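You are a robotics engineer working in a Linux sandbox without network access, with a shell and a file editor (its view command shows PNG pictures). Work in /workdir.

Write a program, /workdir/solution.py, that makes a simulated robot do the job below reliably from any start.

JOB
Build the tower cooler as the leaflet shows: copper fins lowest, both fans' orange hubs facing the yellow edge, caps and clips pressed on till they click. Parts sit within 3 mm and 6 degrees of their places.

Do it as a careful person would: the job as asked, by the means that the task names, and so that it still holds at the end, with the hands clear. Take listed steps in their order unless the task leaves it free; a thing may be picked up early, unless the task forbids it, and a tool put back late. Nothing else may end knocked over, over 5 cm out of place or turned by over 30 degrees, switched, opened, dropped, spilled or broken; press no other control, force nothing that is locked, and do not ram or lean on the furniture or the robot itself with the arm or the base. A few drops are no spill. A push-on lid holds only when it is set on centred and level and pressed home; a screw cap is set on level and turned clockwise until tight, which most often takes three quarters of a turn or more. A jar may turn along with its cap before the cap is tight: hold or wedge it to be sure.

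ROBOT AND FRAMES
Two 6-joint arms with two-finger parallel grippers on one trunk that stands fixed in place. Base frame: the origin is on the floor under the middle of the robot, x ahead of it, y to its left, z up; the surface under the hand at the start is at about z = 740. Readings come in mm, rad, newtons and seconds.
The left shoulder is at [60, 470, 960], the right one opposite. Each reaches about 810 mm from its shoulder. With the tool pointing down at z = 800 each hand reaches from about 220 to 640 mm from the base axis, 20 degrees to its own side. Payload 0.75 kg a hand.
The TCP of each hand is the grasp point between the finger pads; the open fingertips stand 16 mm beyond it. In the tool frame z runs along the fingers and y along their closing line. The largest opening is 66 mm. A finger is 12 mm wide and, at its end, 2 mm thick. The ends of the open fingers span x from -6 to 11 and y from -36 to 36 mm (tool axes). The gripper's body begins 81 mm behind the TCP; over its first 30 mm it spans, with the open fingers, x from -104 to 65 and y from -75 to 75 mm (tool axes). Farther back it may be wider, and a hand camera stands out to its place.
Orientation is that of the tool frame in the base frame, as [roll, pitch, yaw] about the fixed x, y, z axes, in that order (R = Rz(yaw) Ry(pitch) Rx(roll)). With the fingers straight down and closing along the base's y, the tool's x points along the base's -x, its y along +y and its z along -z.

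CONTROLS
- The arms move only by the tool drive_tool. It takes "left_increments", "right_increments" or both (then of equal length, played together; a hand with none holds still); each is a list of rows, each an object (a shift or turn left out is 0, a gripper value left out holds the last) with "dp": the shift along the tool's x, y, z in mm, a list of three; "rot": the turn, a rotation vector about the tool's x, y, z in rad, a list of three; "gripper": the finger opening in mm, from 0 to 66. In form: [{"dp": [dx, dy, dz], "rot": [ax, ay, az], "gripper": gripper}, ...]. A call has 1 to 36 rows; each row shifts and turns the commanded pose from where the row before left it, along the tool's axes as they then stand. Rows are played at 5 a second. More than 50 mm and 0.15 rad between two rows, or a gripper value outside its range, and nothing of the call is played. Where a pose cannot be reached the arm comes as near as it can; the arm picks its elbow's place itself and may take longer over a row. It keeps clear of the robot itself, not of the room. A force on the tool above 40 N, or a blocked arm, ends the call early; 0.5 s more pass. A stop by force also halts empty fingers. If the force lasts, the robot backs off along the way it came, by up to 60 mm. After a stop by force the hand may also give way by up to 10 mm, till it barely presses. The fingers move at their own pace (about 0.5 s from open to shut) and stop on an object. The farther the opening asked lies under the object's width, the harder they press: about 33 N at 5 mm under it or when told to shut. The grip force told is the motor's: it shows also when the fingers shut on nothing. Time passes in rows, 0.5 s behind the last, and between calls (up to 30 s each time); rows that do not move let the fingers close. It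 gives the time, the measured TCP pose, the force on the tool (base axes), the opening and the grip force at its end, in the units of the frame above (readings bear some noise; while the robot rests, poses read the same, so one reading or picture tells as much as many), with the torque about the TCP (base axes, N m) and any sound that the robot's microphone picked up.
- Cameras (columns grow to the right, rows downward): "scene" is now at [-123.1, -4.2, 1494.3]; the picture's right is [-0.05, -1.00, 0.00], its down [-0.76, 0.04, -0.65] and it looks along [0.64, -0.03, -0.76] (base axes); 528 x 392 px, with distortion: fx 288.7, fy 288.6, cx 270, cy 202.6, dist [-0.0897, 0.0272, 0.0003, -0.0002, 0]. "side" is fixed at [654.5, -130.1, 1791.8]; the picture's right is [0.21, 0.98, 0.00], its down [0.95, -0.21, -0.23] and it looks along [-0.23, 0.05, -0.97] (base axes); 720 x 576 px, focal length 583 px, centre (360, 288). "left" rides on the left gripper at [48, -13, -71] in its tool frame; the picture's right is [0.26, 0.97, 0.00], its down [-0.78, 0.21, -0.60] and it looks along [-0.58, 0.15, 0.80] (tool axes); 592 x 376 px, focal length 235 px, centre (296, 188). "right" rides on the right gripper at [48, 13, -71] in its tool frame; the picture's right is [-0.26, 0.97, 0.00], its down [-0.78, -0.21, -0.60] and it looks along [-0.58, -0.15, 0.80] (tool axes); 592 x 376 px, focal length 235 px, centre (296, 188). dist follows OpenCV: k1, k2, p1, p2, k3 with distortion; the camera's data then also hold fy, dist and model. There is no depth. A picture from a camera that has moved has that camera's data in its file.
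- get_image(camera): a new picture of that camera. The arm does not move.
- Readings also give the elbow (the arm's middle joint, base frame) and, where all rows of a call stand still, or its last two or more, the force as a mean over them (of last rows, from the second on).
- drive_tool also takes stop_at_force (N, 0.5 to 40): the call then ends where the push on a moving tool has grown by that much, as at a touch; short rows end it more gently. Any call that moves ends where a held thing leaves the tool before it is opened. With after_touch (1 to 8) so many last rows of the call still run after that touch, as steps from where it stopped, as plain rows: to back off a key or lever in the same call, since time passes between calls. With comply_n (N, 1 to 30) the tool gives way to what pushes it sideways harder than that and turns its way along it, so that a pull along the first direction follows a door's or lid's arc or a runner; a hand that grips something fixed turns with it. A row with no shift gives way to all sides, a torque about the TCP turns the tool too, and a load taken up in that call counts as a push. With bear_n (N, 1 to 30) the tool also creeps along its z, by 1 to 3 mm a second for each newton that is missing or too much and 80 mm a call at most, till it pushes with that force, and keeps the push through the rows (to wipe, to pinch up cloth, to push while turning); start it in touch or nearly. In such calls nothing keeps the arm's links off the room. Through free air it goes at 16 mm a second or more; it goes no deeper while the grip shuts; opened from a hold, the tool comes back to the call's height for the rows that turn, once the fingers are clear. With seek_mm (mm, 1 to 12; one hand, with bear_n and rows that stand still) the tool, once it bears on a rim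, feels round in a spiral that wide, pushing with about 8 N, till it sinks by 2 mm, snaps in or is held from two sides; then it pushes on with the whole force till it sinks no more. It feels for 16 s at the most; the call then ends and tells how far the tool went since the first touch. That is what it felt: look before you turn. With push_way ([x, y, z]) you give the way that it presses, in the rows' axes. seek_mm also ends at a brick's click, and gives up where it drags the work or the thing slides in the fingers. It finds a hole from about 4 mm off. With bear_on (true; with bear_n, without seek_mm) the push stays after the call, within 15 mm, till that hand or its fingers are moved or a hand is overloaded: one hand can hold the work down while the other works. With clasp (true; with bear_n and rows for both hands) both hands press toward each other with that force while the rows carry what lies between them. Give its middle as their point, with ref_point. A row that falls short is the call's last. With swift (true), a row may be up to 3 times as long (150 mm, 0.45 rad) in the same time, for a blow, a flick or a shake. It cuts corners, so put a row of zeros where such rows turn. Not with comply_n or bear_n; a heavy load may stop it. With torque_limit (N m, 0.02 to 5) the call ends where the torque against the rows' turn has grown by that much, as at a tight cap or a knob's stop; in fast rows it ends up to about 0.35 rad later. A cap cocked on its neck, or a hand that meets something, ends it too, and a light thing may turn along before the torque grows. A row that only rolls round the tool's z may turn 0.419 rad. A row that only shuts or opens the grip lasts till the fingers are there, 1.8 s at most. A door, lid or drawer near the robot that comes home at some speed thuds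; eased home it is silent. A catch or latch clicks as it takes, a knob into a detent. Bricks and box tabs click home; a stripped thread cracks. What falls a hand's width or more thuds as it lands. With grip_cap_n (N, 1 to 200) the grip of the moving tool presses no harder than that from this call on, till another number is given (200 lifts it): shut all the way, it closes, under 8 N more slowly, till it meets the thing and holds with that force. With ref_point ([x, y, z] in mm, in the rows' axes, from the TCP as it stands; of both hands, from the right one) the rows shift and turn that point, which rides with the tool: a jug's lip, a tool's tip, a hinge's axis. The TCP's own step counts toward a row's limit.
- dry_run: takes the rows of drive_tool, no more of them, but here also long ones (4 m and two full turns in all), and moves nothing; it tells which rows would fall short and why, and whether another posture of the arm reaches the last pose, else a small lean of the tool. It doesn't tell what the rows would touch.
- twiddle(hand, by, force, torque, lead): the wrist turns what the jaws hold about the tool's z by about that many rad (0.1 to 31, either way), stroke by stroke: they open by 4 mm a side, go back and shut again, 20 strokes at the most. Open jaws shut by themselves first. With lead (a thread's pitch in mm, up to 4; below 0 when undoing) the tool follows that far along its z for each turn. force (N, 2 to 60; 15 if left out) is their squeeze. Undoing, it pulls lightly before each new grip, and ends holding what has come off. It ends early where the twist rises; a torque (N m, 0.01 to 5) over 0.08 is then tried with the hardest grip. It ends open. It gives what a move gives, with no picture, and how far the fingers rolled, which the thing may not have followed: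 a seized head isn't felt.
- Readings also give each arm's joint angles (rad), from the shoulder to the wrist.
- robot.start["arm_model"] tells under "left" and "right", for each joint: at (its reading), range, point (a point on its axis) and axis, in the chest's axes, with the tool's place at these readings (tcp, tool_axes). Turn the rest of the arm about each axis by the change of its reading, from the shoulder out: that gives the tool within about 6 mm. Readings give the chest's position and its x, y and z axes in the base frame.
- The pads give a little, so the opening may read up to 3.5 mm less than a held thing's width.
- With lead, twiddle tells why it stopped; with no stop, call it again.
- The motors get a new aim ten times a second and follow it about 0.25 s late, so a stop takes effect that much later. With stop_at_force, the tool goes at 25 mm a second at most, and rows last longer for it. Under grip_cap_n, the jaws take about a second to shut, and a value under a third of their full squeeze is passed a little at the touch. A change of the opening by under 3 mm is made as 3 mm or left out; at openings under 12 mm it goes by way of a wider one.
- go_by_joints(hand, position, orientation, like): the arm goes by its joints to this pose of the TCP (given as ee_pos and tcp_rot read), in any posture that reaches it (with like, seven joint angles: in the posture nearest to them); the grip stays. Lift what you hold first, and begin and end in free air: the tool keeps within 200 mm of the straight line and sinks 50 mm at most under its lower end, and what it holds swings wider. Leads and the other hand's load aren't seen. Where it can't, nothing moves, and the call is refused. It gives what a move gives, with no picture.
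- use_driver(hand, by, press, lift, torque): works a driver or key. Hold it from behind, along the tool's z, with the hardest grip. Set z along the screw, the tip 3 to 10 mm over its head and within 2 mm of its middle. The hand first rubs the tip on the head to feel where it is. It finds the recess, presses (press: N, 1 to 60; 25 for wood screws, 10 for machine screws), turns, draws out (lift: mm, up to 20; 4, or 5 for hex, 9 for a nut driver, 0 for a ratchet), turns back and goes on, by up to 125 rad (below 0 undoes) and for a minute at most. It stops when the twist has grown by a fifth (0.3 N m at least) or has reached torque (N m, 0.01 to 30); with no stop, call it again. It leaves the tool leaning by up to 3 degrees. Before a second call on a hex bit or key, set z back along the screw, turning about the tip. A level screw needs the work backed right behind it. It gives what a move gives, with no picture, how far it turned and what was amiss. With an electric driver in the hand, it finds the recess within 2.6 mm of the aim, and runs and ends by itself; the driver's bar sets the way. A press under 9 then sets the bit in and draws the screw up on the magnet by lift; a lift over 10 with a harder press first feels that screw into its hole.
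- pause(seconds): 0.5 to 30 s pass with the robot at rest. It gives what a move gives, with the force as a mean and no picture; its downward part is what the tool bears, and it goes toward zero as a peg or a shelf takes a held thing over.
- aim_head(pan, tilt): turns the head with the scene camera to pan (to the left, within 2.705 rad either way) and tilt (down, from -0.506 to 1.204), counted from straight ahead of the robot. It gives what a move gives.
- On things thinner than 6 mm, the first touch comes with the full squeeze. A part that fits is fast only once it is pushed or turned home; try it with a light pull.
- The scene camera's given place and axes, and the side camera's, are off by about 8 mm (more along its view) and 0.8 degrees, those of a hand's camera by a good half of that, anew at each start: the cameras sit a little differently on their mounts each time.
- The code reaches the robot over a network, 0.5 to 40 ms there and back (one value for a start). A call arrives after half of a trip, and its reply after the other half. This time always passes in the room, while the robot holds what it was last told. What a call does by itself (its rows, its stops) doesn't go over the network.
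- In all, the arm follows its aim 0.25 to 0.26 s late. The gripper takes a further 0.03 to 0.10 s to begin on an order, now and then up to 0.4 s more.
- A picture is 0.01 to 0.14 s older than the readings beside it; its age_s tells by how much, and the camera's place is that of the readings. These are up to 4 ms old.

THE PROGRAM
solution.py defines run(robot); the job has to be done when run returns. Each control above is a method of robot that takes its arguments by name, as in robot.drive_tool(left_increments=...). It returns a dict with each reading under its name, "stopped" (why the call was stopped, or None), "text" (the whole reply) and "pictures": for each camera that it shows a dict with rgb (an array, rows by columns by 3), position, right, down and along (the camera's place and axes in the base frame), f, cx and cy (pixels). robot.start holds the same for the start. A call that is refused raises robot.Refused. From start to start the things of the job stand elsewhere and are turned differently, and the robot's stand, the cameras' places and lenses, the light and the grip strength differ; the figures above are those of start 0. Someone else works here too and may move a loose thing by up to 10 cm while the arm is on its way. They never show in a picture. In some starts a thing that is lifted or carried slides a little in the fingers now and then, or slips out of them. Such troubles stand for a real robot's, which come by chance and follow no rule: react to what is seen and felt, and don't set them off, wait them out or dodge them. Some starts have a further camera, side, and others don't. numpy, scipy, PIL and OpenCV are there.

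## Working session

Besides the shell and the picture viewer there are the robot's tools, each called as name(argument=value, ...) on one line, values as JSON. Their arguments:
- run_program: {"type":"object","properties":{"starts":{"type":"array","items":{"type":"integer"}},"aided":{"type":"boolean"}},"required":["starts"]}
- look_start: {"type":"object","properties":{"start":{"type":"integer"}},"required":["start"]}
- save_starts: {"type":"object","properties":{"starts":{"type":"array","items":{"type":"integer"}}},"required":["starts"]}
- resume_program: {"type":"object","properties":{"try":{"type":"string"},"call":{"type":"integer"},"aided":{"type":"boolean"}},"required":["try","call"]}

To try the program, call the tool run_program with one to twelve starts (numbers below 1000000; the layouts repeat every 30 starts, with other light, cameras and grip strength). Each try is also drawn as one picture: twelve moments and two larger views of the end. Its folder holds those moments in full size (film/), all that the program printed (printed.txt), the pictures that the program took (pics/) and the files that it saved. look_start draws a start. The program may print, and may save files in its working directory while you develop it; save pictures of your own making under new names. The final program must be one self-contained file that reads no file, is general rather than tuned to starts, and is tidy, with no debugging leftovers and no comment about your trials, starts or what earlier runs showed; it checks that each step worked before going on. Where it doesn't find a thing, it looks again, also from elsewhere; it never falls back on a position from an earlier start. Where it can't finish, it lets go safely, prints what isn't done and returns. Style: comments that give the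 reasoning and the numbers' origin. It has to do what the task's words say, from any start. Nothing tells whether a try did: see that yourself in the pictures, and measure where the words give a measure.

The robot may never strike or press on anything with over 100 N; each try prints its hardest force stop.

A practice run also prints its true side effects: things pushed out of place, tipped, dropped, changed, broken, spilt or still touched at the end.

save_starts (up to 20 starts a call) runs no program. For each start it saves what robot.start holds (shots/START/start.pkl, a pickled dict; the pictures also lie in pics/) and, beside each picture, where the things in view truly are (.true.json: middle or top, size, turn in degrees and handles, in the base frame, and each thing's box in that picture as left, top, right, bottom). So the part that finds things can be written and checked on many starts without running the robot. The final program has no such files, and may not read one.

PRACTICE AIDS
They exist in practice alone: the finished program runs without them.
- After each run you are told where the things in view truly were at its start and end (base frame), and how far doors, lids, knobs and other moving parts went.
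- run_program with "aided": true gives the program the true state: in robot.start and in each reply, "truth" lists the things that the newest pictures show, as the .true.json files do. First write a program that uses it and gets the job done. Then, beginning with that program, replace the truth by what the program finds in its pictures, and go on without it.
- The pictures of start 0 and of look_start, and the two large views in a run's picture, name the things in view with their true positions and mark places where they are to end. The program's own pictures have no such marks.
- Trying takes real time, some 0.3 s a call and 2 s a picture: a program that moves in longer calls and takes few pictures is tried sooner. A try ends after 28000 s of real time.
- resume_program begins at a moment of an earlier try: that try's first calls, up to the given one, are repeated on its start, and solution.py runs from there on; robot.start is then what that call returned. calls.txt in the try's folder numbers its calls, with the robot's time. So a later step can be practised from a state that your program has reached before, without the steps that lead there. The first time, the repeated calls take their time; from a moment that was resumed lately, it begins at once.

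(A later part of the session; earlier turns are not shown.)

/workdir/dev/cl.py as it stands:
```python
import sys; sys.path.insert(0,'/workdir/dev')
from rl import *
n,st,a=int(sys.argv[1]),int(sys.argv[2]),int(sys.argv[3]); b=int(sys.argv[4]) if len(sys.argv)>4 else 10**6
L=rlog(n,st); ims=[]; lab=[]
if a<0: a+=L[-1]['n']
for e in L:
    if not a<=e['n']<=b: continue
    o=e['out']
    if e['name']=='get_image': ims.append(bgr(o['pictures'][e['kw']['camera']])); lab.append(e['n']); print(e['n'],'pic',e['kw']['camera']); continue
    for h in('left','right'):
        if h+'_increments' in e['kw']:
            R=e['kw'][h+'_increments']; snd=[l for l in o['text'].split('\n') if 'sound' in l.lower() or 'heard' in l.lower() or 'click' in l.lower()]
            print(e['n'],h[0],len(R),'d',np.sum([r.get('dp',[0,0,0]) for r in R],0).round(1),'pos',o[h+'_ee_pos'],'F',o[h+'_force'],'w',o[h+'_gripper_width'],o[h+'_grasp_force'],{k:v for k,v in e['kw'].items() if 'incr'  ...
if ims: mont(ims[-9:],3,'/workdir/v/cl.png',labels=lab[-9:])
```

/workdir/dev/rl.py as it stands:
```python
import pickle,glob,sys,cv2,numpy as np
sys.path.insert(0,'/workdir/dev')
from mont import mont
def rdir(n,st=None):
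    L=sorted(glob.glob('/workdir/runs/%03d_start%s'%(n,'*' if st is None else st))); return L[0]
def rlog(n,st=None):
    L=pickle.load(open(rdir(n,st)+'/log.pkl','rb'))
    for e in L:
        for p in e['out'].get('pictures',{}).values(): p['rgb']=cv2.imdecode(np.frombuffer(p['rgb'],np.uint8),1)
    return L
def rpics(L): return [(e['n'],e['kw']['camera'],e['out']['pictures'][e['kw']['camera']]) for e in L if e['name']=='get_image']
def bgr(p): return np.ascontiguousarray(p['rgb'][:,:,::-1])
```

run_program(starts=[430,431,432,433,434,435,436,437,438,439,440,441], aided=true)

```text
start 430: the program ran to its end; ended at 1137 s after 763 calls; force stops 0; side effects: none; picture: runs/082_start430/film.png
truly, at the start (base frame, mm): cooler core middle [519.0, -58.0, 796.0], turned -88.0 degrees; fan cradle middle [353.0, -227.0, 751.0], turned 174.0 degrees; copper fin pack middle [487.0, 116.0, 759.0], turned -80.0 degrees; copper fin pack middle [542.0, 236.0, 759.0], turned -80.0 degrees; aluminium fin pack middle [394.0, 209.0, 759.0], turned -80.0 degrees; aluminium fin pack middle [561.0, 130.0, 759.0], turned -80.0 degrees; aluminium fin pack middle [413.0, 103.0, 759.0], turned -80.0 degrees; aluminium fin pack middle [468.0, 222.0, 759.0], turned -80.0 degrees; top cover middle [395.0, -105.0, 744.0], turned 91.0 degrees; cooler fan middle [435.0, -242.0, 780.0], turned -96.0 degrees; cooler fan middle [631.0, -291.0, 780.0], turned -156.0 degrees; pipe cap middle [616.0, -184.0, 746.0], turned 84.0 degrees; pipe cap middle [320.0, -467.0, 746.0], turned -133.0 degrees; pipe cap middle [667.0, -451.0, 746.0], turned -18.0 degrees; pipe cap middle [659.0, -204.0, 746.0], turned 167.0 degrees; fan clip middle [314.0, -104.0, 746.0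], turned 29.0 degrees
truly, at the end (base frame, mm): cooler core middle [319.0, -4.0, 796.0], turned -87.0 degrees; fan cradle middle [319.0, -3.0, 779.0], turned -87.0 degrees; copper fin pack middle [319.0, -4.0, 788.0], turned -87.0 degrees; copper fin pack middle [319.0, -4.0, 797.0], turned -87.0 degrees; aluminium fin pack middle [319.0, -4.0, 814.0], turned -87.0 degrees; aluminium fin pack middle [319.0, -4.0, 830.0], turned -87.0 degrees; aluminium fin pack middle [319.0, -4.0, 805.0], turned -87.0 degrees; aluminium fin pack middle [319.0, -4.0, 822.0], turned -87.0 degrees; top cover middle [319.0, -3.0, 839.0], turned 93.0 degrees; cooler fan middle [284.0, -5.0, 817.0], turned -87.0 degrees; cooler fan middle [354.0, -1.0, 817.0], turned -87.0 degrees; pipe cap middle [330.0, 14.0, 850.0], turned 113.0 degrees; pipe cap middle [306.0, 13.0, 850.0], turned -73.0 degrees; pipe cap middle [308.0, -21.0, 850.0], turned 42.0 degrees; pipe cap middle [332.0, -20.0, 850.0], turned -147.0 degrees; fan clip middle [318.0, 30.0, 856.0], turned -88.0 degrees
190 Once more, as the core is not where it was.
763 built 16 cpu 103

start 431: the program ran to its end; ended at 1068 s after 759 calls; force stops 0; side effects: none; picture: runs/082_start431/film.png
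truly, at the start (base frame, mm): cooler core middle [449.0, 31.0, 796.0], turned -95.0 degrees; fan cradle middle [457.0, -115.0, 751.0], turned -111.0 degrees; copper fin pack middle [421.0, 203.0, 759.0], turned -109.0 degrees; copper fin pack middle [527.0, 280.0, 759.0], turned -109.0 degrees; aluminium fin pack middle [385.0, 329.0, 759.0], turned -109.0 degrees; aluminium fin pack middle [492.0, 178.0, 759.0], turned -109.0 degrees; aluminium fin pack middle [350.0, 227.0, 759.0], turned -109.0 degrees; aluminium fin pack middle [456.0, 305.0, 759.0], turned -109.0 degrees; top cover middle [597.0, -113.0, 744.0], turned -105.0 degrees; cooler fan middle [687.0, -329.0, 780.0], turned -150.0 degrees; cooler fan middle [629.0, 36.0, 780.0], turned -68.0 degrees; pipe cap middle [578.0, -5.0, 746.0], turned -7.0 degrees; pipe cap middle [601.0, -109.0, 754.0], turned -85.0 degrees; pipe cap middle [374.0, -227.0, 746.0], turned 174.0 degrees; pipe cap middle [296.0, -101.0, 746.0], turned -150.0 degrees; fan clip middle [382.0, -374.0, 746.0], turned 88.0 degrees
truly, at the end (base frame, mm): cooler core middle [338.0, 10.0, 796.0], turned -91.0 degrees; fan cradle middle [338.0, 9.0, 779.0], turned -92.0 degrees; copper fin pack middle [338.0, 9.0, 788.0], turned -91.0 degrees; copper fin pack middle [338.0, 10.0, 797.0], turned -91.0 degrees; aluminium fin pack middle [338.0, 10.0, 822.0], turned -91.0 degrees; aluminium fin pack middle [337.0, 10.0, 814.0], turned -91.0 degrees; aluminium fin pack middle [338.0, 10.0, 805.0], turned -91.0 degrees; aluminium fin pack middle [338.0, 10.0, 830.0], turned -91.0 degrees; top cover middle [337.0, 10.0, 839.0], turned -91.0 degrees; cooler fan middle [303.0, 11.0, 817.0], turned -91.0 degrees; cooler fan middle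 [373.0, 9.0, 817.0], turned -92.0 degrees; pipe cap middle [349.0, -8.0, 850.0], turned -46.0 degrees; pipe cap middle [326.0, 27.0, 850.0], turned -54.0 degrees; pipe cap middle [325.0, -7.0, 850.0], turned 162.0 degrees; pipe cap middle [350.0, 26.0, 850.0], turned -150.0 degrees; fan clip middle [337.0, -24.0, 856.0], turned 88.0 degrees
227 Once more, as the left arm stopped in row 10 (left hand): the held thing left the tool.
472 Once more, as the right arm stopped in row 7 (right hand): the held thing left the tool.
759 built 16 cpu 97

start 432: the program ran to its end; ended at 1036 s after 711 calls; force stops 0; side effects: none; picture: runs/082_start432/film.png
truly, at the start (base frame, mm): cooler core middle [512.0, 31.0, 796.0], turned -87.0 degrees; fan cradle middle [435.0, -129.0, 751.0], turned -152.0 degrees; copper fin pack middle [430.0, 188.0, 759.0], turned -102.0 degrees; copper fin pack middle [525.0, 279.0, 759.0], turned -102.0 degrees; aluminium fin pack middle [378.0, 309.0, 759.0], turned -102.0 degrees; aluminium fin pack middle [503.0, 173.0, 759.0], turned -102.0 degrees; aluminium fin pack middle [356.0, 203.0, 759.0], turned -102.0 degrees; aluminium fin pack middle [452.0, 294.0, 759.0], turned -102.0 degrees; top cover middle [593.0, -112.0, 744.0], turned 144.0 degrees; cooler fan middle [671.0, -270.0, 780.0], turned -99.0 degrees; cooler fan middle [612.0, -255.0, 780.0], turned -109.0 degrees; pipe cap middle [345.0, -85.0, 746.0], turned -128.0 degrees; pipe cap middle [310.0, -164.0, 746.0], turned 82.0 degrees; pipe cap middle [719.0, -320.0, 746.0], turned 22.0 degrees; pipe cap middle [338.0, -214.0, 746.0], turned 100.0 degrees; fan clip middle [628.0, -166.0, 746.0], turned 109.0 degrees
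truly, at the end (base frame, mm): cooler core middle [344.0, 11.0, 796.0], turned -91.0 degrees; fan cradle middle [344.0, 12.0, 779.0], turned -91.0 degrees; copper fin pack middle [344.0, 12.0, 788.0], turned -91.0 degrees; copper fin pack middle [344.0, 12.0, 797.0], turned -91.0 degrees; aluminium fin pack middle [344.0, 12.0, 822.0], turned -91.0 degrees; aluminium fin pack middle [344.0, 12.0, 814.0], turned -91.0 degrees; aluminium fin pack middle [344.0, 12.0, 805.0], turned -91.0 degrees; aluminium fin pack middle [344.0, 12.0, 830.0], turned -91.0 degrees; top cover middle [344.0, 12.0, 839.0], turned -91.0 degrees; cooler fan middle [309.0, 12.0, 817.0], turned -91.0 degrees; cooler fan middle [379.0, 11.0, 817.0], turned -91.0 degrees; pipe cap middle [331.0, -5.0, 850.0], turned -144.0 degrees; pipe cap middle [356.0, 28.0, 850.0], turned 36.0 degrees; pipe cap middle [355.0, -6.0, 850.0], turned 84.0 degrees; pipe cap middle [332.0, 29.0, 850.0], turned 118.0 degrees; fan clip middle [343.0, -23.0, 856.0], turned -91.0 degrees
711 built 16 cpu 92

start 433: the program ran to its end; ended at 1094 s after 728 calls; force stops 0; side effects: none; picture: runs/082_start433/film.png
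truly, at the start (base frame, mm): cooler core middle [434.0, 51.0, 796.0], turned -81.0 degrees; fan cradle middle [575.0, 3.0, 751.0], turned 1.0 degrees; copper fin pack middle [382.0, 219.0, 759.0], turned -91.0 degrees; copper fin pack middle [458.0, 326.0, 759.0], turned -91.0 degrees; aluminium fin pack middle [308.0, 328.0, 759.0], turned -91.0 degrees; aluminium fin pack middle [457.0, 218.0, 759.0], turned -91.0 degrees; aluminium fin pack middle [307.0, 220.0, 759.0], turned -91.0 degrees; aluminium fin pack middle [383.0, 327.0, 759.0], turned -91.0 degrees; top cover middle [278.0, 108.0, 744.0], turned -169.0 degrees; cooler fan middle [461.0, -95.0, 780.0], turned 57.0 degrees; cooler fan middle [584.0, -325.0, 780.0], turned 76.0 degrees; pipe cap middle [254.0, -264.0, 746.0], turned -22.0 degrees; pipe cap middle [286.0, -262.0, 746.0], turned -131.0 degrees; pipe cap middle [326.0, 51.0, 746.0], turned -102.0 degrees; pipe cap middle [352.0, -295.0, 754.0], turned -93.0 degrees; fan clip middle [335.0, -104.0, 746.0], turned 154.0 degrees
truly, at the end (base frame, mm): cooler core middle [332.0, 11.0, 796.0], turned -89.0 degrees; fan cradle middle [332.0, 11.0, 779.0], turned -88.0 degrees; copper fin pack middle [332.0, 11.0, 788.0], turned -88.0 degrees; copper fin pack middle [332.0, 11.0, 797.0], turned -88.0 degrees; aluminium fin pack middle [332.0, 12.0, 822.0], turned -88.0 degrees; aluminium fin pack middle [333.0, 11.0, 814.0], turned -88.0 degrees; aluminium fin pack middle [333.0, 11.0, 805.0], turned -88.0 degrees; aluminium fin pack middle [333.0, 11.0, 830.0], turned -88.0 degrees; top cover middle [333.0, 11.0, 839.0], turned 92.0 degrees; cooler fan middle [367.0, 12.0, 817.0], turned -88.0 degrees; cooler fan middle [297.0, 10.0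, 817.0], turned -88.0 degrees; pipe cap middle [320.0, 28.0, 850.0], turned -7.0 degrees; pipe cap middle [344.0, 29.0, 850.0], turned -160.0 degrees; pipe cap middle [345.0, -5.0, 850.0], turned -132.0 degrees; pipe cap middle [321.0, -6.0, 850.0], turned -62.0 degrees; fan clip middle [333.0, -23.0, 856.0], turned -88.0 degrees
51 Once more, as the right arm cannot reach a pose.
286 Once more, as the left arm stopped in row 7 (left hand): the held thing left the tool.
728 built 16 cpu 96

start 434: the program ran to its end; ended at 1075 s after 719 calls; force stops 0; side effects: none; picture: runs/082_start434/film.png
truly, at the start (base frame, mm): cooler core middle [479.0, -60.0, 796.0], turned -89.0 degrees; fan cradle middle [370.0, -244.0, 751.0], turned 29.0 degrees; copper fin pack middle [402.0, 97.0, 759.0], turned -101.0 degrees; copper fin pack middle [497.0, 188.0, 759.0], turned -101.0 degrees; aluminium fin pack middle [350.0, 218.0, 759.0], turned -101.0 degrees; aluminium fin pack middle [475.0, 83.0, 759.0], turned -101.0 degrees; aluminium fin pack middle [328.0, 112.0, 759.0], turned -101.0 degrees; aluminium fin pack middle [423.0, 203.0, 759.0], turned -101.0 degrees; top cover middle [313.0, -35.0, 744.0], turned 124.0 degrees; cooler fan middle [587.0, -104.0, 780.0], turned -104.0 degrees; cooler fan middle [522.0, -262.0, 780.0], turned -16.0 degrees; pipe cap middle [672.0, -418.0, 746.0], turned 54.0 degrees; pipe cap middle [545.0, -212.0, 746.0], turned -113.0 degrees; pipe cap middle [652.0, -472.0, 746.0], turned -84.0 degrees; pipe cap middle [587.0, -366.0, 746.0], turned 35.0 degrees; fan clip middle [365.0, -394.0, 752.0], turned 169.0 degrees
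truly, at the end (base frame, mm): cooler core middle [359.0, -31.0, 796.0], turned -88.0 degrees; fan cradle middle [359.0, -31.0, 779.0], turned 92.0 degrees; copper fin pack middle [359.0, -31.0, 788.0], turned 92.0 degrees; copper fin pack middle [359.0, -31.0, 797.0], turned -88.0 degrees; aluminium fin pack middle [359.0, -31.0, 830.0], turned -88.0 degrees; aluminium fin pack middle [359.0, -31.0, 814.0], turned -88.0 degrees; aluminium fin pack middle [359.0, -31.0, 805.0], turned -88.0 degrees; aluminium fin pack middle [359.0, -31.0, 822.0], turned -88.0 degrees; top cover middle [359.0, -31.0, 839.0], turned 92.0 degrees; cooler fan middle [394.0, -30.0, 817.0], turned -88.0 degrees; cooler fan middle [324.0, -33.0, 817.0], turned -88.0 degrees; pipe cap middle [372.0, -47.0, 850.0], turned 118.0 degrees; pipe cap middle [348.0, -48.0, 850.0], turned -108.0 degrees; pipe cap middle [371.0, -13.0, 850.0], turned -17.0 degrees; pipe cap middle [347.0, -14.0, 850.0], turned 83.0 degrees; fan clip middle [361.0, -65.0, 856.0], turned -88.0 degrees
62 Once more, as the right arm stopped in row 12 (right hand): the held thing left the tool.
548 Once more, as the right arm stopped in row 7 (right hand): the held thing left the tool.
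719 built 16 cpu 104

start 435: the program ran to its end; ended at 1200 s after 823 calls; force stops 0; side effects: none; picture: runs/082_start435/film.png
truly, at the start (base frame, mm): cooler core middle [422.0, 77.0, 796.0], turned 71.0 degrees; fan cradle middle [308.0, -63.0, 751.0], turned -89.0 degrees; copper fin pack middle [482.0, 262.0, 759.0], turned -73.0 degrees; copper fin pack middle [522.0, 387.0, 759.0], turned -73.0 degrees; aluminium fin pack middle [379.0, 342.0, 759.0], turned -73.0 degrees; aluminium fin pack middle [554.0, 284.0, 759.0], turned -73.0 degrees; aluminium fin pack middle [411.0, 239.0, 759.0], turned -73.0 degrees; aluminium fin pack middle [450.0, 365.0, 759.0], turned -73.0 degrees; top cover middle [508.0, -119.0, 744.0], turned -117.0 degrees; cooler fan middle [558.0, 34.0, 780.0], turned 64.0 degrees; cooler fan middle [517.0, -265.0, 780.0], turned -150.0 degrees; pipe cap middle [323.0, -134.0, 746.0], turned 82.0 degrees; pipe cap middle [385.0, -342.0, 746.0], turned 142.0 degrees; pipe cap middle [258.0, -168.0, 746.0], turned -22.0 degrees; pipe cap middle [398.0, -88.0, 746.0], turned 91.0 degrees; fan clip middle [676.0, -191.0, 746.0], turned -157.0 degrees
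truly, at the end (base frame, mm): cooler core middle [336.0, 4.0, 796.0], turned 67.0 degrees; fan cradle middle [336.0, 4.0, 779.0], turned -113.0 degrees; copper fin pack middle [336.0, 3.0, 788.0], turned -113.0 degrees; copper fin pack middle [336.0, 4.0, 797.0], turned -113.0 degrees; aluminium fin pack middle [336.0, 4.0, 822.0], turned -113.0 degrees; aluminium fin pack middle [336.0, 4.0, 814.0], turned -113.0 degrees; aluminium fin pack middle [336.0, 4.0, 805.0], turned -113.0 degrees; aluminium fin pack middle [336.0, 4.0, 830.0], turned -113.0 degrees; top cover middle [336.0, 4.0, 839.0], turned -113.0 degrees; cooler fan middle [369.0, -9.0, 817.0], turned 67.0 degrees; cooler fan middle [304.0, 18.0, 817.0], turned 67.0 degrees; pipe cap middle [319.0, -7.0, 850.0], turned 101.0 degrees; pipe cap middle [354.0, 15.0, 850.0], turned -167.0 degrees; pipe cap middle [341.0, -17.0, 850.0], turned -15.0 degrees; pipe cap middle [332.0, 24.0, 850.0], turned 140.0 degrees; fan clip middle [349.0, 35.0, 856.0], turned -113.0 degrees
226 Once more, as the cradle is not where it was.
337 Once more, as the left arm stopped in row 10 (left hand): the held thing left the tool.
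565 Once more, as the right arm stopped in row 4 (right hand): the held thing left the tool.
823 built 16 cpu 108

start 436: the program ran to its end; ended at 893 s after 617 calls; force stops 0; side effects: none; picture: runs/082_start436/film.png
truly, at the start (base frame, mm): cooler core middle [365.0, -26.0, 796.0], turned 139.0 degrees; fan cradle middle [328.0, -188.0, 751.0], turned 11.0 degrees; copper fin pack middle [464.0, 169.0, 759.0], turned -81.0 degrees; copper fin pack middle [520.0, 287.0, 759.0], turned -81.0 degrees; aluminium fin pack middle [372.0, 263.0, 759.0], turned -81.0 degrees; aluminium fin pack middle [538.0, 181.0, 759.0], turned -81.0 degrees; aluminium fin pack middle [390.0, 156.0, 759.0], turned -81.0 degrees; aluminium fin pack middle [446.0, 275.0, 759.0], turned -81.0 degrees; top cover middle [454.0, -160.0, 744.0], turned -178.0 degrees; cooler fan middle [552.0, -276.0, 780.0], turned -43.0 degrees; cooler fan middle [536.0, 56.0, 780.0], turned -23.0 degrees; pipe cap middle [608.0, -162.0, 746.0], turned -162.0 degrees; pipe cap middle [535.0, -387.0, 746.0], turned 173.0 degrees; pipe cap middle [559.0, -192.0, 746.0], turned -54.0 degrees; pipe cap middle [319.0, -342.0, 754.0], turned 65.0 degrees; fan clip middle [395.0, -340.0, 754.0], turned -79.0 degrees
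truly, at the end (base frame, mm): cooler core middle [311.0, -6.0, 796.0], turned 135.0 degrees; fan cradle middle [311.0, -6.0, 779.0], turned 135.0 degrees; copper fin pack middle [311.0, -6.0, 788.0], turned -45.0 degrees; copper fin pack middle [311.0, -6.0, 797.0], turned -45.0 degrees; aluminium fin pack middle [311.0, -6.0, 814.0], turned -45.0 degrees; aluminium fin pack middle [311.0, -6.0, 822.0], turned -45.0 degrees; aluminium fin pack middle [311.0, -6.0, 805.0], turned -45.0 degrees; aluminium fin pack middle [311.0, -6.0, 830.0], turned -45.0 degrees; top cover middle [311.0, -6.0, 839.0], turned -45.0 degrees; cooler fan middle [336.0, 19.0, 817.0], turned 135.0 degrees; cooler fan middle [287.0, -31.0, 817.0], turned 135.0 degrees; pipe cap middle [291.0, -3.0, 850.0], turned -135.0 degrees; pipe cap middle [308.0, 14.0, 850.0], turned -141.0 degrees; pipe cap middle [315.0, -27.0, 850.0], turned -2.0 degrees; pipe cap middle [332.0, -10.0, 850.0], turned 96.0 degrees; fan clip middle [336.0, -30.0, 856.0], turned -44.0 degrees
456 Once more, as the left arm stopped in row 5 (left hand): the held thing left the tool.
617 built 16 cpu 76

start 437: the program ran to its end; ended at 1110 s after 762 calls; force stops 0; side effects: none; picture: runs/082_start437/film.png
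truly, at the start (base frame, mm): cooler core middle [500.0, 65.0, 796.0], turned -90.0 degrees; fan cradle middle [448.0, -84.0, 751.0], turned -92.0 degrees; copper fin pack middle [543.0, 245.0, 759.0], turned -97.0 degrees; copper fin pack middle [630.0, 343.0, 759.0], turned -97.0 degrees; aluminium fin pack middle [481.0, 361.0, 759.0], turned -97.0 degrees; aluminium fin pack middle [617.0, 236.0, 759.0], turned -97.0 degrees; aluminium fin pack middle [468.0, 254.0, 759.0], turned -97.0 degrees; aluminium fin pack middle [556.0, 352.0, 759.0], turned -97.0 degrees; top cover middle [614.0, 71.0, 744.0], turned 171.0 degrees; cooler fan middle [447.0, -345.0, 780.0], turned -31.0 degrees; cooler fan middle [370.0, 30.0, 780.0], turned -103.0 degrees; pipe cap middle [555.0, -298.0, 746.0], turned 167.0 degrees; pipe cap middle [599.0, -116.0, 746.0], turned -50.0 degrees; pipe cap middle [399.0, 127.0, 746.0], turned 179.0 degrees; pipe cap middle [617.0, -295.0, 746.0], turned -27.0 degrees; fan clip middle [338.0, -283.0, 749.0], turned 153.0 degrees
truly, at the end (base frame, mm): cooler core middle [350.0, -15.0, 796.0], turned -107.0 degrees; fan cradle middle [350.0, -15.0, 779.0], turned -107.0 degrees; copper fin pack middle [350.0, -15.0, 788.0], turned -107.0 degrees; copper fin pack middle [350.0, -15.0, 797.0], turned -107.0 degrees; aluminium fin pack middle [350.0, -15.0, 814.0], turned -107.0 degrees; aluminium fin pack middle [350.0, -15.0, 830.0], turned -107.0 degrees; aluminium fin pack middle [350.0, -15.0, 805.0], turned -107.0 degrees; aluminium fin pack middle [350.0, -15.0, 822.0], turned -107.0 degrees; top cover middle [350.0, -15.0, 839.0], turned 73.0 degrees; cooler fan middle [384.0, -25.0, 817.0], turned -107.0 degrees; cooler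 fan middle [316.0, -5.0, 817.0], turned -107.0 degrees; pipe cap middle [334.0, -28.0, 850.0], turned -143.0 degrees; pipe cap middle [357.0, -35.0, 850.0], turned -16.0 degrees; pipe cap middle [344.0, 4.0, 850.0], turned 167.0 degrees; pipe cap middle [367.0, -3.0, 850.0], turned 6.0 degrees; fan clip middle [360.0, 17.0, 856.0], turned 73.0 degrees
245 Once more, as the cradle is not where it was.
762 built 16 cpu 104

start 438: the program ran to its end; ended at 894 s after 617 calls; force stops 0; side effects: none; picture: runs/082_start438/film.png
truly, at the start (base frame, mm): cooler core middle [380.0, 10.0, 796.0], turned 2.0 degrees; fan cradle middle [357.0, -134.0, 751.0], turned 97.0 degrees; copper fin pack middle [502.0, 204.0, 759.0], turned -104.0 degrees; copper fin pack middle [601.0, 291.0, 759.0], turned -104.0 degrees; aluminium fin pack middle [455.0, 327.0, 759.0], turned -104.0 degrees; aluminium fin pack middle [575.0, 186.0, 759.0], turned -104.0 degrees; aluminium fin pack middle [429.0, 222.0, 759.0], turned -104.0 degrees; aluminium fin pack middle [528.0, 309.0, 759.0], turned -104.0 degrees; top cover middle [678.0, -308.0, 744.0], turned 131.0 degrees; cooler fan middle [642.0, -133.0, 780.0], turned -156.0 degrees; cooler fan middle [568.0, -10.0, 780.0], turned -160.0 degrees; pipe cap middle [667.0, -275.0, 754.0], turned 30.0 degrees; pipe cap middle [576.0, -134.0, 746.0], turned -103.0 degrees; pipe cap middle [482.0, -120.0, 746.0], turned -153.0 degrees; pipe cap middle [618.0, 38.0, 746.0], turned -175.0 degrees; fan clip middle [464.0, -379.0, 750.0], turned -59.0 degrees
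truly, at the end (base frame, mm): cooler core middle [352.0, -5.0, 796.0], turned 2.0 degrees; fan cradle middle [352.0, -5.0, 779.0], turned 2.0 degrees; copper fin pack middle [351.0, -5.0, 788.0], turned 2.0 degrees; copper fin pack middle [352.0, -5.0, 797.0], turned 2.0 degrees; aluminium fin pack middle [352.0, -5.0, 814.0], turned 2.0 degrees; aluminium fin pack middle [352.0, -5.0, 830.0], turned 2.0 degrees; aluminium fin pack middle [352.0, -5.0, 805.0], turned 2.0 degrees; aluminium fin pack middle [352.0, -5.0, 822.0], turned 2.0 degrees; top cover middle [352.0, -5.0, 839.0], turned -178.0 degrees; cooler fan middle [350.0, 30.0, 817.0], turned 3.0 degrees; cooler fan middle [353.0, -40.0, 817.0], turned 2.0 degrees; pipe cap middle [369.0, -16.0, 850.0], turned 65.0 degrees; pipe cap middle [334.0, 7.0, 850.0], turned -67.0 degrees; pipe cap middle [335.0, -17.0, 850.0], turned -132.0 degrees; pipe cap middle [368.0, 8.0, 850.0], turned -125.0 degrees; fan clip middle [318.0, -6.0, 856.0], turned 2.0 degrees
617 built 16 cpu 75

start 439: the program ran to its end; ended at 956 s after 674 calls; force stops 0; side effects: none; picture: runs/082_start439/film.png
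truly, at the start (base frame, mm): cooler core middle [355.0, -71.0, 796.0], turned 32.0 degrees; fan cradle middle [325.0, -247.0, 751.0], turned -89.0 degrees; copper fin pack middle [464.0, 109.0, 759.0], turned -76.0 degrees; copper fin pack middle [510.0, 232.0, 759.0], turned -76.0 degrees; aluminium fin pack middle [365.0, 195.0, 759.0], turned -76.0 degrees; aluminium fin pack middle [537.0, 127.0, 759.0], turned -76.0 degrees; aluminium fin pack middle [392.0, 90.0, 759.0], turned -76.0 degrees; aluminium fin pack middle [438.0, 214.0, 759.0], turned -76.0 degrees; top cover middle [640.0, -406.0, 744.0], turned 21.0 degrees; cooler fan middle [499.0, -229.0, 780.0], turned -130.0 degrees; cooler fan middle [503.0, -107.0, 780.0], turned -153.0 degrees; pipe cap middle [422.0, -444.0, 754.0], turned 42.0 degrees; pipe cap middle [405.0, -209.0, 746.0], turned -111.0 degrees; pipe cap middle [491.0, -433.0, 746.0], turned -60.0 degrees; pipe cap middle [572.0, -66.0, 746.0], turned 26.0 degrees; fan clip middle [488.0, -509.0, 746.0], turned -81.0 degrees
truly, at the end (base frame, mm): cooler core middle [337.0, -22.0, 796.0], turned 59.0 degrees; fan cradle middle [337.0, -22.0, 779.0], turned -121.0 degrees; copper fin pack middle [337.0, -22.0, 788.0], turned -121.0 degrees; copper fin pack middle [336.0, -22.0, 797.0], turned -120.0 degrees; aluminium fin pack middle [337.0, -22.0, 805.0], turned -121.0 degrees; aluminium fin pack middle [337.0, -22.0, 822.0], turned -121.0 degrees; aluminium fin pack middle [492.0, 37.0, 744.0], turned 14.0 degrees; aluminium fin pack middle [337.0, -23.0, 814.0], turned -121.0 degrees; top cover middle [640.0, -406.0, 744.0], turned 21.0 degrees; cooler fan middle [499.0, -229.0, 780.0], turned -130.0 degrees; cooler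 fan middle [503.0, -107.0, 780.0], turned -153.0 degrees; pipe cap middle [422.0, -444.0, 754.0], turned 42.0 degrees; pipe cap middle [405.0, -209.0, 746.0], turned -111.0 degrees; pipe cap middle [491.0, -433.0, 746.0], turned -60.0 degrees; pipe cap middle [572.0, -66.0, 746.0], turned 26.0 degrees; fan clip middle [488.0, -509.0, 746.0], turned -81.0 degrees
71 Once more, as the core is not where it was.
321 Once more, as the fingers met something beside the aluminium.
330 Once more, as the fingers met something beside the aluminium.
345 Once more, as the fingers met something beside the aluminium.
354 Once more, as the fingers met something beside the aluminium.
369 Once more, as the fingers met something beside the aluminium.
378 Once more, as the fingers met something beside the aluminium.
393 Once more, as the fingers met something beside the aluminium.
402 Once more, as the fingers met something beside the aluminium.
417 Once more, as the fingers met something beside the aluminium.
426 Once more, as the fingers met something beside the aluminium.
441 Once more, as the fingers met something beside the aluminium.
450 Once more, as the fingers met something beside the aluminium.
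465 Once more, as the fingers met something beside the aluminium.
474 Once more, as the fingers met something beside the aluminium.
489 Once more, as the fingers met something beside the aluminium.
498 Once more, as the fingers met something beside the aluminium.
513 Once more, as the fingers met something beside the aluminium.
522 Once more, as the fingers met something beside the aluminium.
537 Once more, as the fingers met something beside the aluminium.
546 Once more, as the fingers met something beside the aluminium.
561 Once more, as the fingers met something beside the aluminium.
570 Once more, as the fingers met something beside the aluminium.
585 Once more, as the fingers met something beside the aluminium.
594 Once more, as the fingers met something beside the aluminium.
609 Once more, as the fingers met something beside the aluminium.
618 Once more, as the fingers met something beside the aluminium.
633 Once more, as the fingers met something beside the aluminium.
642 Once more, as the fingers met something beside the aluminium.
657 Once more, as the fingers met something beside the aluminium.
666 Once more, as the fingers met something beside the aluminium.
666 FAIL the aluminium could not be put on
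674 built 6 cpu 66

start 440: the program ran to its end; ended at 1115 s after 732 calls; force stops 0; side effects: none; picture: runs/082_start440/film.png
truly, at the start (base frame, mm): cooler core middle [518.0, -21.0, 796.0], turned 170.0 degrees; fan cradle middle [532.0, -192.0, 751.0], turned 93.0 degrees; copper fin pack middle [420.0, 160.0, 759.0], turned -111.0 degrees; copper fin pack middle [529.0, 234.0, 759.0], turned -111.0 degrees; aluminium fin pack middle [389.0, 288.0, 759.0], turned -111.0 degrees; aluminium fin pack middle [490.0, 133.0, 759.0], turned -111.0 degrees; aluminium fin pack middle [350.0, 187.0, 759.0], turned -111.0 degrees; aluminium fin pack middle [459.0, 261.0, 759.0], turned -111.0 degrees; top cover middle [361.0, -113.0, 744.0], turned 162.0 degrees; cooler fan middle [585.0, -313.0, 780.0], turned -18.0 degrees; cooler fan middle [581.0, -442.0, 780.0], turned -12.0 degrees; pipe cap middle [465.0, -111.0, 746.0], turned -8.0 degrees; pipe cap middle [676.0, -270.0, 746.0], turned -106.0 degrees; pipe cap middle [344.0, -404.0, 746.0], turned 33.0 degrees; pipe cap middle [464.0, -430.0, 746.0], turned -139.0 degrees; fan clip middle [309.0, -328.0, 746.0], turned -155.0 degrees
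truly, at the end (base frame, mm): cooler core middle [362.0, -15.0, 796.0], turned 158.0 degrees; fan cradle middle [362.0, -16.0, 779.0], turned -22.0 degrees; copper fin pack middle [362.0, -16.0, 788.0], turned -22.0 degrees; copper fin pack middle [362.0, -16.0, 797.0], turned -22.0 degrees; aluminium fin pack middle [362.0, -16.0, 822.0], turned -22.0 degrees; aluminium fin pack middle [362.0, -15.0, 814.0], turned -22.0 degrees; aluminium fin pack middle [362.0, -15.0, 805.0], turned -22.0 degrees; aluminium fin pack middle [362.0, -16.0, 830.0], turned -22.0 degrees; top cover middle [362.0, -15.0, 839.0], turned 158.0 degrees; cooler fan middle [374.0, 17.0, 817.0], turned 158.0 degrees; cooler fan middle [349.0, -48.0, 817.0], turned 158.0 degrees; pipe cap middle [351.0, 2.0, 850.0], turned 10.0 degrees; pipe cap middle [342.0, -20.0, 850.0], turned -47.0 degrees; pipe cap middle [382.0, -11.0, 850.0], turned 82.0 degrees; pipe cap middle [373.0, -33.0, 850.0], turned -96.0 degrees; fan clip middle [331.0, -2.0, 856.0], turned -23.0 degrees
732 built 16 cpu 97

start 441: the program ran to its end; ended at 1115 s after 762 calls; force stops 0; side effects: none; picture: runs/082_start441/film.png
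truly, at the start (base frame, mm): cooler core middle [512.0, 26.0, 796.0], turned -74.0 degrees; fan cradle middle [462.0, -129.0, 751.0], turned 4.0 degrees; copper fin pack middle [508.0, 200.0, 759.0], turned -103.0 degrees; copper fin pack middle [605.0, 289.0, 759.0], turned -103.0 degrees; aluminium fin pack middle [459.0, 322.0, 759.0], turned -103.0 degrees; aluminium fin pack middle [582.0, 184.0, 759.0], turned -103.0 degrees; aluminium fin pack middle [435.0, 217.0, 759.0], turned -103.0 degrees; aluminium fin pack middle [532.0, 306.0, 759.0], turned -103.0 degrees; top cover middle [595.0, -173.0, 744.0], turned -8.0 degrees; cooler fan middle [603.0, -257.0, 780.0], turned 41.0 degrees; cooler fan middle [701.0, -301.0, 780.0], turned -156.0 degrees; pipe cap middle [409.0, -49.0, 746.0], turned -126.0 degrees; pipe cap middle [313.0, -107.0, 746.0], turned -12.0 degrees; pipe cap middle [631.0, -120.0, 746.0], turned 91.0 degrees; pipe cap middle [533.0, -276.0, 746.0], turned -143.0 degrees; fan clip middle [597.0, -387.0, 746.0], turned -165.0 degrees
truly, at the end (base frame, mm): cooler core middle [368.0, -8.0, 796.0], turned -51.0 degrees; fan cradle middle [367.0, -8.0, 779.0], turned 129.0 degrees; copper fin pack middle [368.0, -9.0, 788.0], turned -51.0 degrees; copper fin pack middle [368.0, -8.0, 797.0], turned -51.0 degrees; aluminium fin pack middle [367.0, -9.0, 814.0], turned -51.0 degrees; aluminium fin pack middle [367.0, -8.0, 830.0], turned -51.0 degrees; aluminium fin pack middle [368.0, -9.0, 805.0], turned -51.0 degrees; aluminium fin pack middle [367.0, -8.0, 822.0], turned -51.0 degrees; top cover middle [367.0, -8.0, 839.0], turned 128.0 degrees; cooler fan middle [340.0, -30.0, 817.0], turned -51.0 degrees; cooler fan middle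 [394.0, 14.0, 817.0], turned -51.0 degrees; pipe cap middle [348.0, -2.0, 850.0], turned -156.0 degrees; pipe cap middle [366.0, 13.0, 850.0], turned 33.0 degrees; pipe cap middle [388.0, -14.0, 850.0], turned 122.0 degrees; pipe cap middle [369.0, -29.0, 850.0], turned -102.0 degrees; fan clip middle [389.0, -35.0, 856.0], turned -51.0 degrees
395 Once more, as the left arm stopped in row 7 (left hand): the held thing left the tool.
762 built 16 cpu 106
```

```bash
cd /workdir && python dev/cl.py 82 439 300 345 2>&1 | cut -c1-170 | head -48; grep -n "" runs/082_start439/debug.txt | awk -F: '{ $1=""; print }' | awk '$1>=255 && $1<=350' | cut -c1-170 | head -40
```

```text
300 l 16 d [-159.9 -186.3  -88.7] pos [337.8, -27.3, 878.4] F [1.4, -2.7, 0.3] w 42.9 30.9   
301 pic left
302 l 1 d [  3.5   0.2 -12.3] pos [335.4, -24.7, 883.3] F [3.7, -6.2, -0.6] w 42.9 31.3   
303 l 1 d [-4.3 -0.6 15.5] pos [337.1, -25.0, 880.5] F [-2.2, 5.1, -0.8] w 42.9 31.1   
304 l 1 d [-0.9 -3.7  9.3] pos [336.2, -26.4, 875.4] F [-0.1, -0.3, 0.8] w 42.9 31.3   
305 l 1 d [0.2 1.1 1.5] pos [335.2, -25.1, 869.0] F [-3.7, 5.7, -0.3] w 42.9 30.6   
306 l 1 d [ -0.1   1.2 -11.5] pos [335.6, -25.1, 869.8] F [-0.5, 0.9, -1.0] w 42.9 30.8   
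307 l 1 d [2.  1.9 1.5] pos [335.6, -27.2, 870.3] F [2.0, -4.3, -0.5] w 42.9 30.6   
308 l 1 d [1.5 0.2 2.2] pos [335.3, -26.5, 866.9] F [3.1, -5.7, 0.5] w 42.9 30.8   
309 l 6 d [ 0.1 -2.7 23.6] pos [335.3, -26.5, 857.6] F [-0.2, 1.1, 1.3] w 42.9 30.5   
310 l 6 d [-2.5 -1.7 28. ] pos [335.4, -26.1, 831.9] F [0.1, -1.4, 5.4] w 42.9 31.5   
311 l 4 d [0. 0. 0.] pos [335.1, -25.6, 828.6] F [1.0, -0.7, 1.8] w 51.8 0.0   
312 l 5 d [  0.9   4.8 -60.7] pos [334.0, -23.3, 878.9] F [-1.3, 3.3, 0.0] w 51.8 0.0   
313 pic left
314 l 25 d [  6.  111.5  76.8] pos [460.4, 23.7, 833.4] F [0.6, 0.4, 1.8] w 57.8 0.1   
315 pic left
316 l 6 d [-17.9  -0.9  54. ] pos [490.2, 32.1, 782.1] F [-4.6, 4.8, 1.3] w 57.8 0.0   
317 pic left
318 l 5 d [ 3.1  2.7 10.7] pos [490.5, 32.6, 770.9] F [-6.4, 5.4, 1.2] w 57.8 0.1   
319 l 1 d [-0.3 -1.2  4.4] pos [494.5, 30.6, 769.4] F [0.1, -0.9, 0.8] w 57.8 0.1   
320 l 5 d [6.6 1.7 5.9] pos [492.9, 31.1, 766.3] F [4.4, -4.5, 7.8] w 57.8 0.0   
321 l 1 d [-3.8 -1.4 -1.7] pos [493.0, 31.2, 766.3] F [-4.5, 4.3, 3.4] w 57.8 0.0   
322 l 12 d [ -45.8   -0.7 -147.1] pos [488.0, 36.0, 901.0] F [3.8, -5.5, -0.5] w 57.8 0.1   
323 l 7 d [71.9 -0.1 75. ] pos [447.4, 23.0, 826.4] F [0.8, -0.9, 1.6] w 57.8 0.0   
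324 pic left
325 l 6 d [-22.3  -1.2  50.9] pos [478.9, 31.6, 779.7] F [-4.4, 5.3, 1.9] w 57.8 0.0   
326 pic left
327 l 1 d [ 2.8 -1.3  7. ] pos [479.1, 31.5, 771.9] F [-4.2, 4.4, 1.0] w 57.8 0.0   
328 l 1 d [ 4.8  2.4 10.6] pos [479.9, 30.2, 766.1] F [-0.7, -0.7, 2.7] w 57.8 0.1   
329 l 1 d [-0.5 -2.5  1.9] pos [480.1, 30.1, 765.9] F [-6.1, 5.2, 6.5] w 58.1 0.6   
330 l 1 d [2.7 3.  4.1] pos [480.3, 29.8, 765.9] F [-5.2, 5.4, 10.4] w 58.4 1.4   
331 l 12 d [ -50.7   -3.  -149.2] pos [479.9, 30.9, 901.6] F [-1.8, 2.8, -1.7] w 57.8 0.0   
332 l 12 d [ 23.7  36.5 -86.2] pos [441.6, 73.7, 982.1] F [4.3, -4.9, 1.4] w 0.0 23.9   
333 pic left
334 l 7 d [-41.3 -57.1  81.5] pos [458.6, 1.5, 916.9] F [-4.8, 5.1, -1.1] w 0.0 24.1   
335 pic left
336 l 6 d [ 8.9 82.9 -2. ] pos [477.1, 78.6, 921.8] F [-6.0, 5.2, -1.7] w 0.0 24.0   
337 pic left
338 l 11 d [ 29.9 -52.8  91.2] pos [474.2, 28.0, 828.3] F [0.5, -0.5, 2.0] w 58.1 0.0   
339 pic left
340 l 6 d [-19.7   0.8  51.5] pos [502.4, 37.6, 780.6] F [-5.2, 5.0, 0.6] w 58.1 0.1   
341 pic left
342 l 1 d [ 4.6 -2.6  7. ] pos [505.1, 37.9, 773.0] F [-0.4, 1.2, 1.1] w 58.1 0.0   
343 l 1 d [ 7.4  2.3 10.9] pos [504.1, 38.2, 765.8] F [0.7, -0.4, 5.6] w 58.4 0.0   
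344 l 1 d [ 0.  -3.1  1.3] pos [504.4, 37.9, 765.7] F [-6.6, 7.9, 8.9] w 58.7 1.9   
345 l 1 d [2.7 2.7 4.2] pos [504.4, 37.8, 765.7] F [-2.4, 2.2, 9.9] w 59.1 2.4   
  265    examine aluminium [489.85  35.56 744.33] 0 [[(0.94, True), (0.93, False)], [(0.96, True)], [(0.9, True)]] 0.0
  267    measure aluminium 0.94 208 [-0.45 -2.02  0.26  0.08 -0.14  0.24] [1. 1.]
  269    measure aluminium 0.95 207 [ 0.27 -0.17 -0.09 -0.   -0.09 -0.02] [1.   0.97]
  273    pick aluminium left pitch 0 skew 0 miss [-1.08 -0.27 -0.12] width 42.9 44.1 30.9
  275    load aluminium 0.93 190 [-0.16 -0.03  0.11 -0.02 -0.13  0.41]
  277    load aluminium 0.86 190 [-0.02  0.02 -0.03  0.11 -0.05  0.  ]
  277    measure core 0.81 125 [ 0.2  -0.39 -1.16  0.11  0.   -0.16] [0.08 0.14 0.33]
  284    hover h 2 miss [ 0.66 -0.61  3.22]
  285    sinks to 33.7  34.4 [-0.61  0.61 -0.04 -0.26 -0.1 ] False
  286    sinks to -3.0  -0.4 [-1.    0.75  0.34 -0.01 -0.05] False
  289    measure core 0.83 338 [ 0.14 -0.18 -1.07 -0.11 -0.38  0.12] [0.   0.14 0.58]
  289    over_seat aluminium 0.91 111 0 [-0.67 -0.27  0.58 -0.01  0.52 -0.18]
  289    near [-0.67 -0.27  0.58 -0.01  0.52 -0.18]
  289   STEP 5 aluminium
  291    measure aluminium 0.93 208 [ 0.46 -1.46 -0.19  0.1  -0.14  0.16] [1.   0.94]
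  293    measure aluminium 0.95 207 [-0.08 -0.14  0.07 -0.01 -0.03 -0.06] [1.   0.92]
  297    pick aluminium left pitch 0 skew 0 miss [-0.5  -1.65  1.16] width 42.9 44.1 30.8
  299    load aluminium 0.91 189 [ 0.   -0.05 -0.19 -0.21 -0.    0.29]
  301    load aluminium 0.89 189 [-0.03  0.02 -0.01  0.16 -0.03  0.  ]
  301    measure core 0.84 96 [-0.38  0.   -0.07 -0.06  0.57 -0.08] [0.   0.14 0.5 ]
  308    hover h 2 miss [-0.47 -0.39  1.37]
  309    sinks to 25.2  26.3 [-0.63 -0.17 -0.01 -0.16 -0.07] False
  310    sinks to -3.0  0.6 [-0.04 -0.16 -0.27 -0.23 -0.06] False
  313    measure core 0.79 327 [ 0.01 -0.2   0.43  0.04 -0.42  0.09] [0.   0.14 0.5 ]
  313    over_seat aluminium 0.9 102 0 [0.21 0.13 0.65 0.27 0.22 0.06]
  313    near [0.21 0.13 0.65 0.27 0.22 0.06]
  313   STEP 6 aluminium
  315    measure aluminium 0.96 209 [-0.12 -0.38 -0.28  0.07  0.08  0.21] [1.   0.94]
  317    measure aluminium 0.95 208 [-0.09  0.11 -0.24  0.05 -0.02 -0.04] [1.   0.94]
  321 Once more, as the fingers met something beside the aluminium.
  324    measure aluminium 0.96 209 [-0.24 -0.07 -0.13 -0.05 -0.03  0.03] [1.   0.89]
  326    measure aluminium 0.96 209 [ 0.33 -0.05 -0.28  0.1  -0.02  0.02] [1. 1.]
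  330 Once more, as the fingers met something beside the aluminium.
  337    examine aluminium [489.99  35.42 743.85] 1 [[(0.87, True), (0.86, False)], [(0.96, True)], [(0.91, True)]] 0.0
  339    measure aluminium 0.97 209 [-0.37 -0.18 -0.51  0.05  0.07  0.16] [1. 1.]
  341    measure aluminium 0.95 184 [ 0.39  0.12 -0.34  0.08 -0.04 -0.04] [0.98 0.86]
  345 Once more, as the fingers met something beside the aluminium.
  348    measure aluminium 0.96 209 [-0.53 -0.26  0.42 -0.08  0.05  0.06] [1.   0.94]
  350    measure aluminium 0.95 208 [ 0.21  0.13 -0.37  0.06 -0.04 -0.  ] [1.   0.94]
```

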